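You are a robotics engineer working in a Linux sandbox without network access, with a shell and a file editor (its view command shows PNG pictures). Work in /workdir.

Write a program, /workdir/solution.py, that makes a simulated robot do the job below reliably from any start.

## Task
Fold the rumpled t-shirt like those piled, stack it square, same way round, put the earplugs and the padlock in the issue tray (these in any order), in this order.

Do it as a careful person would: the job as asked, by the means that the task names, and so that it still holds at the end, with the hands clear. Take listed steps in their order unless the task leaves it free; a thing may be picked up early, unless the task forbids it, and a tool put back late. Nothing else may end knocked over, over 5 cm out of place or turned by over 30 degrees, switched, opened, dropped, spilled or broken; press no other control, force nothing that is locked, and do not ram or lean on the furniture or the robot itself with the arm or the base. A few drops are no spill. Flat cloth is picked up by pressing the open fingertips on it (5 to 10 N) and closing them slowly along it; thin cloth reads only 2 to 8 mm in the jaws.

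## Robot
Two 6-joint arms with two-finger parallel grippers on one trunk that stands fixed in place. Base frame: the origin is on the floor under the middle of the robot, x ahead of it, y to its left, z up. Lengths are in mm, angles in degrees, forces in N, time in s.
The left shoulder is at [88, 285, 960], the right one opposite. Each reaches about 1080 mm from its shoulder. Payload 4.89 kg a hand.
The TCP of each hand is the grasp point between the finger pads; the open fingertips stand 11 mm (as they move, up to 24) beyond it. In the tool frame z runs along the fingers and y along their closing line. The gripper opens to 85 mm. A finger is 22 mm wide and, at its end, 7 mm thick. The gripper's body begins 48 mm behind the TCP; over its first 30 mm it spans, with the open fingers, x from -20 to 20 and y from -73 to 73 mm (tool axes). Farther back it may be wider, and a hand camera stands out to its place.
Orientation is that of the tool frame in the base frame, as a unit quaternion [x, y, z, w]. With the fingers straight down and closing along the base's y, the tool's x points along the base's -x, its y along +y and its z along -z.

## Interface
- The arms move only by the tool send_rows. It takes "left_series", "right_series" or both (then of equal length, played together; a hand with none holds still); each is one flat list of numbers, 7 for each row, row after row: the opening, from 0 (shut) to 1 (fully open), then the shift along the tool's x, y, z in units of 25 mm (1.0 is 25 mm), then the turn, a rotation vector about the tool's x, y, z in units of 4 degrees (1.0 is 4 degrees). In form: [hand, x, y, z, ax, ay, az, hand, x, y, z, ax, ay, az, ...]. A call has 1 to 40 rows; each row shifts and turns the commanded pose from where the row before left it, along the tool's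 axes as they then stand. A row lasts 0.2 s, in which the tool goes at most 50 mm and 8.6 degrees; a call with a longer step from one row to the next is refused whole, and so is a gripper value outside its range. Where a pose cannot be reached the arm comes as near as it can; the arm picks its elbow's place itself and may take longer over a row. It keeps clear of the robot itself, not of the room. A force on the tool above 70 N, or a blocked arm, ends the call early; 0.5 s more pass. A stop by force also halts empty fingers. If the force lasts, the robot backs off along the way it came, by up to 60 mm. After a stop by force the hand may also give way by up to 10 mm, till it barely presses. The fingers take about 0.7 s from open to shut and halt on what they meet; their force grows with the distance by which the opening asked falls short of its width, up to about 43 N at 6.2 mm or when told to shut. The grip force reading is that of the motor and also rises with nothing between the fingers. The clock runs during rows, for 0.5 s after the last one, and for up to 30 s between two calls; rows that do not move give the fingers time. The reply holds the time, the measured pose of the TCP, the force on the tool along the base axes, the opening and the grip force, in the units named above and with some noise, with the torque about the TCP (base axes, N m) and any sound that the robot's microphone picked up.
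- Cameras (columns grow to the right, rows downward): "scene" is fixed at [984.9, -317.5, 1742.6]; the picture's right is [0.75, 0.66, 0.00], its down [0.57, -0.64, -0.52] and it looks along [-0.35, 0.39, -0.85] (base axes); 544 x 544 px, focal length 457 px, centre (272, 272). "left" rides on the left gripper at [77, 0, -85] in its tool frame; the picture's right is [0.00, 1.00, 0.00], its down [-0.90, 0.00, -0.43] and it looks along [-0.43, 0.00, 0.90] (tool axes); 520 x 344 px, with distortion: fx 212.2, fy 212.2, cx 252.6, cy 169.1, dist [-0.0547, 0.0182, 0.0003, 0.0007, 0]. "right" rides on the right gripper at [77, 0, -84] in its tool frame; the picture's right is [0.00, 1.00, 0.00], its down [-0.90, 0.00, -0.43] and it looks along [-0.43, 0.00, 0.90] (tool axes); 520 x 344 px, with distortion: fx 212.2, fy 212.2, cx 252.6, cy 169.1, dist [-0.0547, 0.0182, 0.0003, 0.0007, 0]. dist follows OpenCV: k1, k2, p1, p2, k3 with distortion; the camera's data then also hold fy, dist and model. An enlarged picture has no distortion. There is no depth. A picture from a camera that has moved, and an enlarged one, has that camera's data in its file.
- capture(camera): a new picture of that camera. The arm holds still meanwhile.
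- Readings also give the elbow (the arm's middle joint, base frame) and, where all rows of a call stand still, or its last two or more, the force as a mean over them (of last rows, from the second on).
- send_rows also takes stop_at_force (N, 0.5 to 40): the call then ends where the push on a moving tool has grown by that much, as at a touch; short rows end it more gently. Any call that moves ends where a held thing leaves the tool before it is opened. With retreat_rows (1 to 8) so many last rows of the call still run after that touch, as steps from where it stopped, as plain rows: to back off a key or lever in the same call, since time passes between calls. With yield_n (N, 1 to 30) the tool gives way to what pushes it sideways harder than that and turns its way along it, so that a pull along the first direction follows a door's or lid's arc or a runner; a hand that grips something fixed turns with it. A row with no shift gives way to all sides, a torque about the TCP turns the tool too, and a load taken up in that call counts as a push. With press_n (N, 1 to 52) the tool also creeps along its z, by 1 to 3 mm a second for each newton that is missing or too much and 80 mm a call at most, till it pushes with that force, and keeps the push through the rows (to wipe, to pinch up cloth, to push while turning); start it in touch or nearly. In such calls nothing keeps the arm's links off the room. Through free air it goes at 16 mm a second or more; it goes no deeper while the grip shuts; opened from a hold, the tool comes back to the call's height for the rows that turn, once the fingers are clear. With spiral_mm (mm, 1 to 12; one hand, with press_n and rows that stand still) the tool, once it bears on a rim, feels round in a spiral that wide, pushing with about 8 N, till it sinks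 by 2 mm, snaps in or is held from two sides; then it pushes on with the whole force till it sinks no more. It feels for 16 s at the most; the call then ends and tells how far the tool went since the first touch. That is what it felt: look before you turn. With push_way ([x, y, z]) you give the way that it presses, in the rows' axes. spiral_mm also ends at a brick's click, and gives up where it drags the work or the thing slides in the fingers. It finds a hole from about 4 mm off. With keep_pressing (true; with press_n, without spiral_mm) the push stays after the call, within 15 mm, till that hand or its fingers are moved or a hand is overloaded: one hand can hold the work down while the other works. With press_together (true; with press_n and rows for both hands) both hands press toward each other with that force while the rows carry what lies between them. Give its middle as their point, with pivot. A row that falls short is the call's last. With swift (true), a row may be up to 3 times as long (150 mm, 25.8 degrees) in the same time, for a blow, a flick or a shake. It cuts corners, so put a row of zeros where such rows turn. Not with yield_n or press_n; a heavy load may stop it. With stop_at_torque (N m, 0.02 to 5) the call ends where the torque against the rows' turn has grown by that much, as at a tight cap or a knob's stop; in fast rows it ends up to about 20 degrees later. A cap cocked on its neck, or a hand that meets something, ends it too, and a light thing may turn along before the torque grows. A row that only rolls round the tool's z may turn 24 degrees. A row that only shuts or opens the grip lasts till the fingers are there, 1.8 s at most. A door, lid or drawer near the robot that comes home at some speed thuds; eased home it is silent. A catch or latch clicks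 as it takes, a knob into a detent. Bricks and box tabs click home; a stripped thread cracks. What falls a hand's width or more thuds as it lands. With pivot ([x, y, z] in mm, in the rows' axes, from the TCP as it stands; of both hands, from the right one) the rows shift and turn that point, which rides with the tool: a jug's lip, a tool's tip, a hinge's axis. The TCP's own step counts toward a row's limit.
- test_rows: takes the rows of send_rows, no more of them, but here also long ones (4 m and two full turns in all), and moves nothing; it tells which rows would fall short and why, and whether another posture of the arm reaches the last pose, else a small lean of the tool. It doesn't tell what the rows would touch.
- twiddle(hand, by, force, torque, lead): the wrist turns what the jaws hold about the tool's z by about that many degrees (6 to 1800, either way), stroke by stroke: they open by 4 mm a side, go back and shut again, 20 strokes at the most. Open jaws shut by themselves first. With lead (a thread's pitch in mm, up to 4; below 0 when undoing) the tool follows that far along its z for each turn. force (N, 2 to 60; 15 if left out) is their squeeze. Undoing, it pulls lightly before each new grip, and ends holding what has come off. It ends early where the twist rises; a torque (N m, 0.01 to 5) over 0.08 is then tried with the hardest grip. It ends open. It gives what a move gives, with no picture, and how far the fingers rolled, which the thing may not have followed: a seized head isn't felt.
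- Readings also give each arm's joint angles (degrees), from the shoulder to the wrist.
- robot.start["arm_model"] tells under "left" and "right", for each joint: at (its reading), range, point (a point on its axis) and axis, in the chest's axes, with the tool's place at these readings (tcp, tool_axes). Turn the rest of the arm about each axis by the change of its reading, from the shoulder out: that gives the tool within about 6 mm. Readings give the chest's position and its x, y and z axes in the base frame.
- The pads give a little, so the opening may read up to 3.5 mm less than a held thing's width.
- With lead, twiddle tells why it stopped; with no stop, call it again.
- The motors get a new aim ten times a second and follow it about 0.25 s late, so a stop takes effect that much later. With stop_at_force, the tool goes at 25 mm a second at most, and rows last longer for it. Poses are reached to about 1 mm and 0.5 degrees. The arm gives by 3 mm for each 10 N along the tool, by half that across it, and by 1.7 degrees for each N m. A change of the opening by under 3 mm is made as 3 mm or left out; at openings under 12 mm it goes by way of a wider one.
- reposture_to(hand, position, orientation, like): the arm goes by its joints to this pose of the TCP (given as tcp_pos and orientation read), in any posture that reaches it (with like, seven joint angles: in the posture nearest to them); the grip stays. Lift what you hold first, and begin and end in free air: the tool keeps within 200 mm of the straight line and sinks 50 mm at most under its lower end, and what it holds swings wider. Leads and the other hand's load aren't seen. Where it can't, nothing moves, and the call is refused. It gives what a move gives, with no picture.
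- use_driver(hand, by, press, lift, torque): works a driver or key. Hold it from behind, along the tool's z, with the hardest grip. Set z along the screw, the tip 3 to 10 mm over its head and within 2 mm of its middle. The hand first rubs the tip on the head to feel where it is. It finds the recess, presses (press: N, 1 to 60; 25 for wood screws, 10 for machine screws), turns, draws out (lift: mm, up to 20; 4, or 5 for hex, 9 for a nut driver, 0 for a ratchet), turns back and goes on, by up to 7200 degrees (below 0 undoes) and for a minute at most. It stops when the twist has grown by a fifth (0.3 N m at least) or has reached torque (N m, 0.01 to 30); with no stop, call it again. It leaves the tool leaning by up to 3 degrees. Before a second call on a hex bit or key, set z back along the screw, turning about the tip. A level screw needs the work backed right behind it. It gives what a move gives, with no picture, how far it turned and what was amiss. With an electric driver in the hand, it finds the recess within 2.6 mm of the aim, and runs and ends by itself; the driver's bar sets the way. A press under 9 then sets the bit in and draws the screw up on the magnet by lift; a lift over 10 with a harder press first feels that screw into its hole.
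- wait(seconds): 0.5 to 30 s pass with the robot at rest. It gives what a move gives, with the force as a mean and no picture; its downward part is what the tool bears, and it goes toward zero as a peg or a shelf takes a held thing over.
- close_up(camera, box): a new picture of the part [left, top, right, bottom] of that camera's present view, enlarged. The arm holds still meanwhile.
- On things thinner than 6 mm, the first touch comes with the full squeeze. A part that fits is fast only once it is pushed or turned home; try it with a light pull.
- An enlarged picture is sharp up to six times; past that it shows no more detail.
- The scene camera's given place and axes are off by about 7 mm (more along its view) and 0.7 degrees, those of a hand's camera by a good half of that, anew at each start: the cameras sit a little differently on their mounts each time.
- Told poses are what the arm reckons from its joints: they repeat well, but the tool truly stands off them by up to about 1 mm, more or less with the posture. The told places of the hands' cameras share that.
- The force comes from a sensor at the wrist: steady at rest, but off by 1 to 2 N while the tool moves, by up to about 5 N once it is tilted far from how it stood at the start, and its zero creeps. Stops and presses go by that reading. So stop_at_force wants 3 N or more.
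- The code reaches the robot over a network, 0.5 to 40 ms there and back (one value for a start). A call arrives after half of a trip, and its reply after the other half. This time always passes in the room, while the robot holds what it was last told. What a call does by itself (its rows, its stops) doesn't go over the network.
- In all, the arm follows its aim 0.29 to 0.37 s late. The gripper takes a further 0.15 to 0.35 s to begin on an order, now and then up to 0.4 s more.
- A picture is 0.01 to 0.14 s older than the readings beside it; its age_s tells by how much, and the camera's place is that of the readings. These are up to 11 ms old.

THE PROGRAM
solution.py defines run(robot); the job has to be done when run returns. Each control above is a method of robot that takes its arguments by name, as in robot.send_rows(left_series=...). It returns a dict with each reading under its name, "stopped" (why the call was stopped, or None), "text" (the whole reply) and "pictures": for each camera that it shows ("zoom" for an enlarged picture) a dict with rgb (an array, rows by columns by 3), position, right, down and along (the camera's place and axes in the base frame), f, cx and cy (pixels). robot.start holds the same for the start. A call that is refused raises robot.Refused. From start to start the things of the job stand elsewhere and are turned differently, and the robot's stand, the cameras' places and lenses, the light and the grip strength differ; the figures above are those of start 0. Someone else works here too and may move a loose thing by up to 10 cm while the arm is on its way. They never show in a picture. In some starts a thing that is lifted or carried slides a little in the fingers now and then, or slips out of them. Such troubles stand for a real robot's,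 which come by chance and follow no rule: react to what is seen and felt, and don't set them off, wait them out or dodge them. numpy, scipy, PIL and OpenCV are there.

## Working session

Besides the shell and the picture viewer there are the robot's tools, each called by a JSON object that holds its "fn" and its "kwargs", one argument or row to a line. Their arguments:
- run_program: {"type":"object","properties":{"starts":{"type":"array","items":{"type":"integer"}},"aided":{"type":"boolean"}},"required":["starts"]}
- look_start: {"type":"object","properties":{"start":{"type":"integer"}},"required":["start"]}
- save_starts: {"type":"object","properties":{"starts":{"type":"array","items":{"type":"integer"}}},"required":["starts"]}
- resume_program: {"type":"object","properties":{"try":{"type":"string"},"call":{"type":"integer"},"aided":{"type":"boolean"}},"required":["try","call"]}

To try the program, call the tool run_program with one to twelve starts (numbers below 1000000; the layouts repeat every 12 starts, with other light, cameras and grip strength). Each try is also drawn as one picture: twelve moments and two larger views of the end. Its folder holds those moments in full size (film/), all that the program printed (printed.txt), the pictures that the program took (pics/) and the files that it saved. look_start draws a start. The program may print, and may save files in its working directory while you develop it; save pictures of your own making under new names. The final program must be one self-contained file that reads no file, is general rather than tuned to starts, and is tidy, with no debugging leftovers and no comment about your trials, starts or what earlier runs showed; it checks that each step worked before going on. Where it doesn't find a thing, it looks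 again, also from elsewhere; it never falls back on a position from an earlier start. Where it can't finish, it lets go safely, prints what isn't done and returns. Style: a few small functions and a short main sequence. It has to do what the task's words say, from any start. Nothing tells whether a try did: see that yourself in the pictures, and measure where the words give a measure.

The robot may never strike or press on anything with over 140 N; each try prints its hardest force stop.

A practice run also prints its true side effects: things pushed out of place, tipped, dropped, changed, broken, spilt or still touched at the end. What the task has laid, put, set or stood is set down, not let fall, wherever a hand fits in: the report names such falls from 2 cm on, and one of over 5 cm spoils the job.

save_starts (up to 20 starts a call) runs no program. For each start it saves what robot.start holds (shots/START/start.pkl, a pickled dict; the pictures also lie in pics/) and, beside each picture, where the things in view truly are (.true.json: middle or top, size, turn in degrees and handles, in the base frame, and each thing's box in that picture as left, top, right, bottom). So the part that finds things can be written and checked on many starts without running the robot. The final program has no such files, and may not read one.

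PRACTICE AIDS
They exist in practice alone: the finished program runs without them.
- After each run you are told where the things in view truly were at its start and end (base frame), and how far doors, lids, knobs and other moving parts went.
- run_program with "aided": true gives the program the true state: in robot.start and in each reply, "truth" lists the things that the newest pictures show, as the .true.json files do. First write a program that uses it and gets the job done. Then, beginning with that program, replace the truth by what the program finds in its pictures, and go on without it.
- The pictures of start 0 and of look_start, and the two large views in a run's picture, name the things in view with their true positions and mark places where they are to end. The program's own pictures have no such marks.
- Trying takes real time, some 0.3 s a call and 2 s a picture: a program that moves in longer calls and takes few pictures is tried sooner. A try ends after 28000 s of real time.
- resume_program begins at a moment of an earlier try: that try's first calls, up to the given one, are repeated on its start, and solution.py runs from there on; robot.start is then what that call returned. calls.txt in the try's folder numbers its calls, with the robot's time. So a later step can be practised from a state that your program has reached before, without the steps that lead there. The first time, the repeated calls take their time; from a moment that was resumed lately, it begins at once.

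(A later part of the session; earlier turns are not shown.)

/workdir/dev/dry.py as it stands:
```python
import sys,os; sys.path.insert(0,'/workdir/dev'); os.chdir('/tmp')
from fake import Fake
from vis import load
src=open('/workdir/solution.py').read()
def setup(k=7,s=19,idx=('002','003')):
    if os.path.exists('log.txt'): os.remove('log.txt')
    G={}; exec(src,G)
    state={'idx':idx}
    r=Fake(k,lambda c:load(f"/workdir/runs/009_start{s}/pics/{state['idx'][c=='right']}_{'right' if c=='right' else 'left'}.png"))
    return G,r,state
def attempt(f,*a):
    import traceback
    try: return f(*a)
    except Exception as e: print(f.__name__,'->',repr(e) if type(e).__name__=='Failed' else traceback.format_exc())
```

View /workdir/pics/t.png

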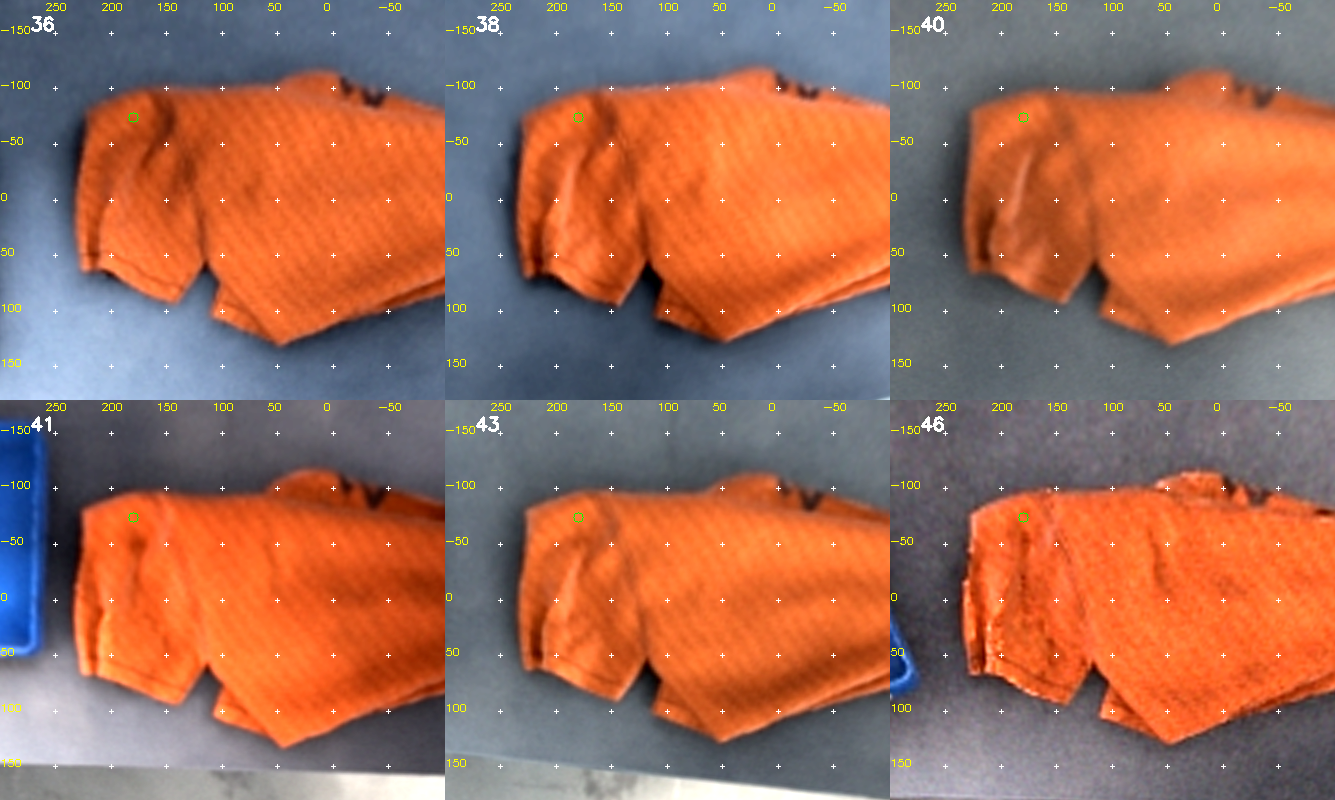

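```bash
cd /workdir; for k in 46 37; do echo == $k; sed -n '/tuck_far_side/,$p' runs/014_start$k/log.txt | grep -v "^    end\|seen\|gripped\|set down" | cut -c1-260 | head -52; done; cat dev/fake.py | head -60; cat /tmp/d.py
```

```text
== 46
#85 t=123.5 w=1015 == (tuck_far_side)
    spread own [[671, -200, 583], [994, -219, 742], [1070, 332, 743], [642, 295, 461]] neck [746, 302, 741] open 0.6 top 783.0
#89 t=126.0 w=1025 seam ([1001.  -53.] 91.0)
#89 t=126.0 w=1025 line ([874. 372.] [ 884. -222.] 595)
#92 t=133.2 w=1101 touch | l [874, 349, 768] F[1, 0, 1] w42.0 g0.5 | r [883, -200, 765] F[0, 0, 2] w42.8 g0.1
#93 t=138.9 w=1221 shut | l [874, 348, 768] F[1, 1, 7] w4.4 g8.0 | r [883, -200, 767] F[-1, 0, 6] w3.6 g26.5
#96 t=147.2 w=1407 taut | l [600, 412, 1197] F[1, -2, 0] w4.0 g6.8 | r [600, -194, 1198] F[0, 3, 0] w3.6 g26.9
    hang2 own [[601, -195, 821], [614, -184, 1085], [647, 354, 1007], [589, 314, 679]] neck [593, 466, 1021] open 0.09 top 1188.0
#98 t=153.3 w=1547 laid2 | l [963, 372, 776] F[-1, -3, 2] w4.0 g7.9 | r [962, -238, 775] F[-2, 4, 0] w3.6 g26.5
#100 t=156.4 w=1597 == (tuck_near_side)
    fold1 own [[655, -236, 701], [889, -209, 741], [806, 319, 742], [646, 263, 551]] neck [812, 429, 742] open 0.62 top 773.0
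#104 t=160.7 w=1609 far fold ([989.  93.] 91.9)
#104 t=160.7 w=1609 line ([696. 412.] [ 728. -245.] 658)
#107 t=169.0 w=1663 touch | l [696, 387, 765] F[0, 2, 1] w42.4 g0.0 | r [726, -220, 765] F[0, 0, 3] w43.2 g0.7
#108 t=172.6 w=1738 shut | l [714, 388, 767] F[1, 2, 6] w3.6 g26.6 | r [744, -219, 767] F[-2, 0, 7] w3.2 g26.6
#109 t=176.1 w=1812 carried | l [898, 400, 958] F[0, 1, -1] w3.6 g27.0 | r [930, -220, 958] F[0, 0, 0] w3.2 g26.2
#110 t=179.3 w=1884 carried | l [710, 393, 772] F[1, 0, 2] w3.6 g26.6 | r [741, -225, 772] F[0, 0, 2] w3.2 g26.7
#112 t=182.0 w=1931 == (tuck_lower_half)
    fold2 own [[818, -240, 742], [892, -208, 741], [803, 320, 741], [807, 305, 745]] neck [813, 433, 742] open 0.49 top 773.0
#116 t=185.2 w=1941 strip (centre=([854.,  97.]), yaw=92.3, length=(676.8), width=(260.9))
#116 t=185.2 w=1941 across ([734. 100.] [980. 111.] 247)
#119 t=193.3 w=2015 touch | l [757, 62, 769] F[2, 0, 2] w42.4 g0.3 | r [959, 71, 769] F[0, 0, 2] w43.2 g0.9
#120 t=197.4 w=2107 shut | l [758, 80, 770] F[2, 0, 7] w4.4 g27.0 | r [961, 91, 769] F[0, -1, 8] w3.6 g27.0
  text: ['right hand out of reach, approached as far as the arm can: row 6 (row 6: the arm would meet the other arm; short by 7.0 mm and 3.0 degrees)']
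#121 t=199.2 w=2156 FAILED tuck_lower_half: a pose is out of reach | l [750, 137, 834] F[2, 0, 0] w4.4 g26.8 | r [962, 141, 828] F[-1, 0, 0] w3.2 g26.4
#126 t=209.3 w=2352 == (return_pile)
#129 t=213.4 w=2363 pile (centre=([1068., -459.]), yaw=8.7, length=362.0, width=291.2)
  stopped: stopped in row 11 (right hand): the force on the tool passed its limit at 98 N (the readings are from after the stop); the commanded pose is now the measured on
#133 t=225.2 w=2386 FAILED return_pile: stopped in row 11 (right hand): the force on the tool passed its limit at 98 N (the readings are from after the stop); the commanded pose is now the measured one
#135 t=228.7 w=2392 == (fill_tray)
#138 t=232.3 w=2399 tray (centre=([829., 599.]), yaw=25.1, length=215.3, width=159.8) goal (centre=([788.,  10.]), yaw=0, length=215.0, width=160.1)
#147 t=249.8 w=2574 tray (centre=([792.,  32.]), yaw=3.0, length=208.3, width=158.8) goal (centre=([788.,  10.]), yaw=0, length=215.0, width=160.1)
#156 t=263.2 w=2652 tray (centre=([789.,  31.]), yaw=3.5, length=206.6, width=162.9) goal (centre=([788.,  10.]), yaw=0, length=215.0, width=160.1)
#165 t=276.6 w=2738 tray (centre=([788.,  31.]), yaw=2.6, length=208.1, width=163.2) goal (centre=([828., 599.]), yaw=25.1, length=215.0, width=160.1)
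#174 t=294.0 w=2830 tray (centre=([824., 599.]), yaw=25.1, length=214.3, width=160.0) goal (centre=([828., 599.]), yaw=25.1, length=215.0, width=160.1)
#174 t=294.0 w=2830 FAILED fill_tray: the tray does not go to its place | l [690, 330, 1255] F[0, 1, 0] w85.2 g0.0 | r [690, -330, 1255] F[0, 0, 0] w85.2 g0.0
== 37
#82 t=112.5 w=844 == (tuck_far_side)
    spread own [[661, -154, 560], [965, -229, 745], [1050, 301, 741], [628, 315, 505]] neck [770, 304, 742] open 0.57 top 779.0
#86 t=115.2 w=923 seam ([986. -50.] 83.3)
#86 t=115.2 w=923 line ([911. 336.] [ 847. -204.] 544)
#89 t=122.1 w=1007 touch | l [907, 314, 767] F[0, 0, 0] w43.2 g0.1 | r [848, -183, 765] F[0, -1, 2] w42.5 g0.1
#90 t=127.8 w=1132 shut | l [908, 314, 768] F[-1, 0, 8] w7.2 g6.3 | r [849, -183, 767] F[1, 1, 7] w3.2 g38.1
#93 t=136.1 w=1324 taut | l [596, 414, 1197] F[0, -4, -2] w4.5 g38.1 | r [598, -145, 1198] F[0, 3, -1] w3.2 g37.8
    hang2 own [[600, -157, 824], [606, -142, 1074], [649, 400, 1010], [572, 342, 695]] neck [628, 355, 1018] open 0.11 top 1189.0
#95 t=142.0 w=1497 laid2 | l [960, 370, 778] F[-2, -3, 1] w4.5 g37.6 | r [961, -187, 779] F[-1, 3, 0] w3.2 g38.2
#97 t=144.7 w=1543 == (tuck_near_side)
    fold1 own [[654, -206, 692], [873, -179, 742], [832, 370, 751], [643, 319, 562]] neck [798, 337, 744] open 0.56 top 792.0
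#101 t=149.0 w=1560 far fold ([987.  28.] 89.5)
#101 t=149.0 w=1560 line ([707. 394.] [ 712. -207.] 601)
#104 t=157.1 w=1657 touch | l [706, 372, 768] F[0, 0, 1] w42.5 g0.2 | r [712, -183, 765] F[0, 0, 2] w42.5 g0.5
#105 t=163.3 w=1804 shut | l [725, 372, 768] F[-1, 0, 7] w7.5 g6.5 | r [730, -183, 767] F[2, 0, 6] w5.5 g6.9
#106 t=166.8 w=1892 carried | l [907, 374, 958] F[0, 0, -1] w6.8 g4.4 | r [915, -188, 958] F[0, 0, 0] w4.8 g5.1
#107 t=170.1 w=1975 carried | l [721, 374, 773] F[2, -1, 4] w7.2 g6.2 | r [726, -186, 772] F[1, 0, 1] w4.8 g4.6
#109 t=173.7 w=2045 == (tuck_lower_half)
    fold2 own [[797, -209, 742], [873, -179, 741], [830, 371, 749], [820, 333, 748]] neck [806, 337, 751] open 0.44 top 789.0
#113 t=177.0 w=2056 strip (centre=([852.,  93.]), yaw=90.0, length=(597.9), width=(261.2))
#113 t=177.0 w=2056 across ([721.  62.] [980.  62.] 259)
#116 t=185.5 w=2134 touch | l [743, 21, 769] F[0, 0, 0] w43.2 g0.1 | r [959, 22, 770] F[0, -1, 2] w42.5 g0.3
#117 t=191.7 w=2270 shut | l [745, 39, 770] F[1, 1, 7] w4.5 g37.9 | r [960, 40, 770] F[-1, -1, 7] w4.0 g13.7
#118 t=195.0 w=2334 carried | l [739, 172, 945] F[0, -1, -2] w4.5 g37.5 | r [961, 172, 947] F[-2, -2, 1] w3.5 g12.7
#119 t=198.2 w=2408 carried | l [738, 36, 779] F[0, 2, 2] w4.5 g37.7 | r [962, 36, 778] F[0, 1, 2] w4.0 g13.0
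#121 t=200.9 w=2468 == (park_items)
#133 t=208.3 w=2497 == (stack)
    packet own [[811, 74, 741], [948, 146, 741], [833, 367, 749], [822, 329, 748]] neck [808, 333, 751] open 0.3 top 789.0
#137 t=210.5 w=2504 packet (centre=([866., 202.]), yaw=89.1, length=(365.4), width=(291.7))
#140 t=214.3 w=2513 pile (centre=([ 941., -511.]), yaw=0.0, length=360.0, width=292.0)
#143 t=224.7 w=2544 dragged | l [689, 380, 1255] F[0, 0, 0] w85.2 g0.0 | r [911, -233, 786] F[0, -7, 10] w86.0 g1.8
#146 t=228.6 w=2554 pile (centre=([ 941., -246.]), yaw=0.0, length=360.0, width=294.0)
    staged pile [945, -245, 768] -91.0
    staged pile0 [962, -255, 749] -93.0
#149 t=238.8 w=2574 squeezed | l [903, -86, 775] F[0, 0, -2] w25.2 g0.2 | r [901, -408, 774] F[1, 0, 0] w25.5 g0.1
  text: ['left hand out of reach, approached as far as the arm can: row 36 (row 36: joint 3 at its end (1 is at the shoulder); short by 0.0 mm and 0.0 degrees)']
#150 t=246.6 w=2598 turned | l [709, -246, 772] F[-4, 0, -1] w25.2 g0.5 | r [1010, -221, 776] F[4, -2, 2] w25.5 g0.1
#155 t=253.8 w=2614 pile (centre=([ 862., -190.]), yaw=90.8, length=368.9, width=297.9)
    turned pile [858, -192, 769] 3.0
    turned pile0 [870, -176, 749] -4.0
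#155 t=253.8 w=2614 across ([715.  87.] [1006.   83.] 291)
#158 t=262.4 w=2701 touch | l [748, 49, 778] F[-1, 0, 0] w42.5 g0.3 | r [975, 42, 774] F[-1, -1, 3] w43.2 g0.5
#159 t=268.1 w=2844 shut | l [750, 48, 775] F[-2, -1, 7] w6.5 g8.7 | r [976, 43, 774] F[-2, 0, 6] w3.5 g37.5
  text: ['left hand out of reach, approached as far as the arm can: row 14 (row 14: the arm would meet the other arm; short by 10.0 mm and 0.0 degrees)']
#160 t=272.4 w=2929 FAILED stack: a pose is out of reach | l [741, -126, 833] F[0, 0, -1] w6.0 g7.4 | r [982, -135, 832] F[-2, -1, 0] w3.5 g37.8
#165 t=280.4 w=3058 == (return_pile)
#168 t=288.3 w=3076 squeezed | l [696, -232, 772] F[0, 0, 0] w26.0 g0.1 | r [1028, -228, 772] F[0, 0, 0] w24.5 g0.1
  text: ['left hand out of reach, approached as far as the arm can: row 24 (row 24: joint 3 at its end (1 is at the shoulder); short by 2.0 mm and 1.0 degrees)']
#169 t=294.2 w=3151 turned | l [836, -84, 772] F[0, 2, -2] w26.0 g0.3 | r [928, -378, 772] F[1, -3, 0] w24.5 g0.4
#182 t=308.3 w=3202 == (fill_tray)
#185 t=309.5 w=3205 tray (centre=([945., 545.]), yaw=0.0, length=216.0, width=164.0) goal (centre=([786.,  10.]), yaw=0, length=215.3, width=158.4)
#194 t=328.0 w=3310 tray (centre=([782.,  28.]), yaw=1.8, length=218.5, width=176.3) goal (centre=([786.,  10.]), yaw=0, length=215.3, width=158.4)
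"""kinematic stand-in for the robot, to catch coding slips before a real run"""
import sys,pickle,json,glob,numpy as np
from scipy.spatial.transform import Rotation as Rot
sys.path.insert(0,'/workdir/dev')
class Fake:
    class Refused(Exception): pass
    def __init__(s,k,pics):
        s.start=pickle.load(open(f'/workdir/shots/{k}/start.pkl','rb')); s.truth=[]
        for f in glob.glob(f'/workdir/shots/{k}/pics/*.true.json'):
            t=json.load(open(f)); s.truth+=t if isinstance(t,list) else t['things']
        s.start['truth']=s.truth; s.st=dict(s.start); s.t=0; s.pics=pics
    def send_rows(s,**kw):
        for h in ('left','right'):
            if h+'_series' not in kw: continue
            rows=np.array(kw[h+'_series']).reshape(-1,7); assert 1<=len(rows)<=40
            p=np.array(s.st[h+'_tcp_pos'],float); R=Rot.from_quat(s.st[h+'_orientation'])
            for r in rows:
                assert np.linalg.norm(r[1:4])*25<=50 and np.linalg.norm(r[4:])*4<=8.6,r
                p=p+R.apply(r[1:4]*25); R=R*Rot.from_rotvec(r[4:]*4,degrees=True)
            s.st[h+'_tcp_pos']=p.tolist(); s.st[h+'_orientation']=R.as_quat().tolist(); s.st[h+'_gripper_width']=max(3,rows[-1,0]*85)
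        s.t+=.2*len(rows)+.5
        s.st.update(time=round(s.t,1),stopped=None,text=''); return dict(s.st)
    def capture(s,camera): return dict(pictures={camera:s.pics(camera)},text='')
    def close_up(s,camera,box): return dict(pictures={'zoom':s.pics('zoom')},text='')
    def wait(s,seconds): s.t+=seconds; return dict(s.st)
import sys; sys.path.insert(0,'/workdir/dev')
from dry import *
G,r,st=setup(0,12); a=G['Arms'](r); b=G['Bench'](a)
attempt(G['clear_table'],b)
st['idx']=('002','003')
class P:
    pass
oc=a.capture
def cap(h):
    if a.at('right')[2]<950 and h=='right': return load('/workdir/runs/009_start12/pics/032_right.png')
    return oc(h)
a.capture=cap
attempt(G['spread'],b); a.capture=oc
st['idx']=('049','050'); b.see_pile()
for idx,f in ((('049','050'),'tuck_far_side'),(('068','069'),'tuck_near_side'),(('084','085'),'tuck_lower_half')):
    st['idx']=idx; attempt(G[f],b)
st['idx']=('100','101'); G['drag_pile']=lambda *a:None; tp=G['turn_pile']
G['turn_pile']=lambda b,g:(attempt(tp,b,g))
attempt(G['stack'],b); attempt(G['return_pile'],b); attempt(G['let_go'],b)
print(open('/tmp/log.txt').read()[-6000:])
```

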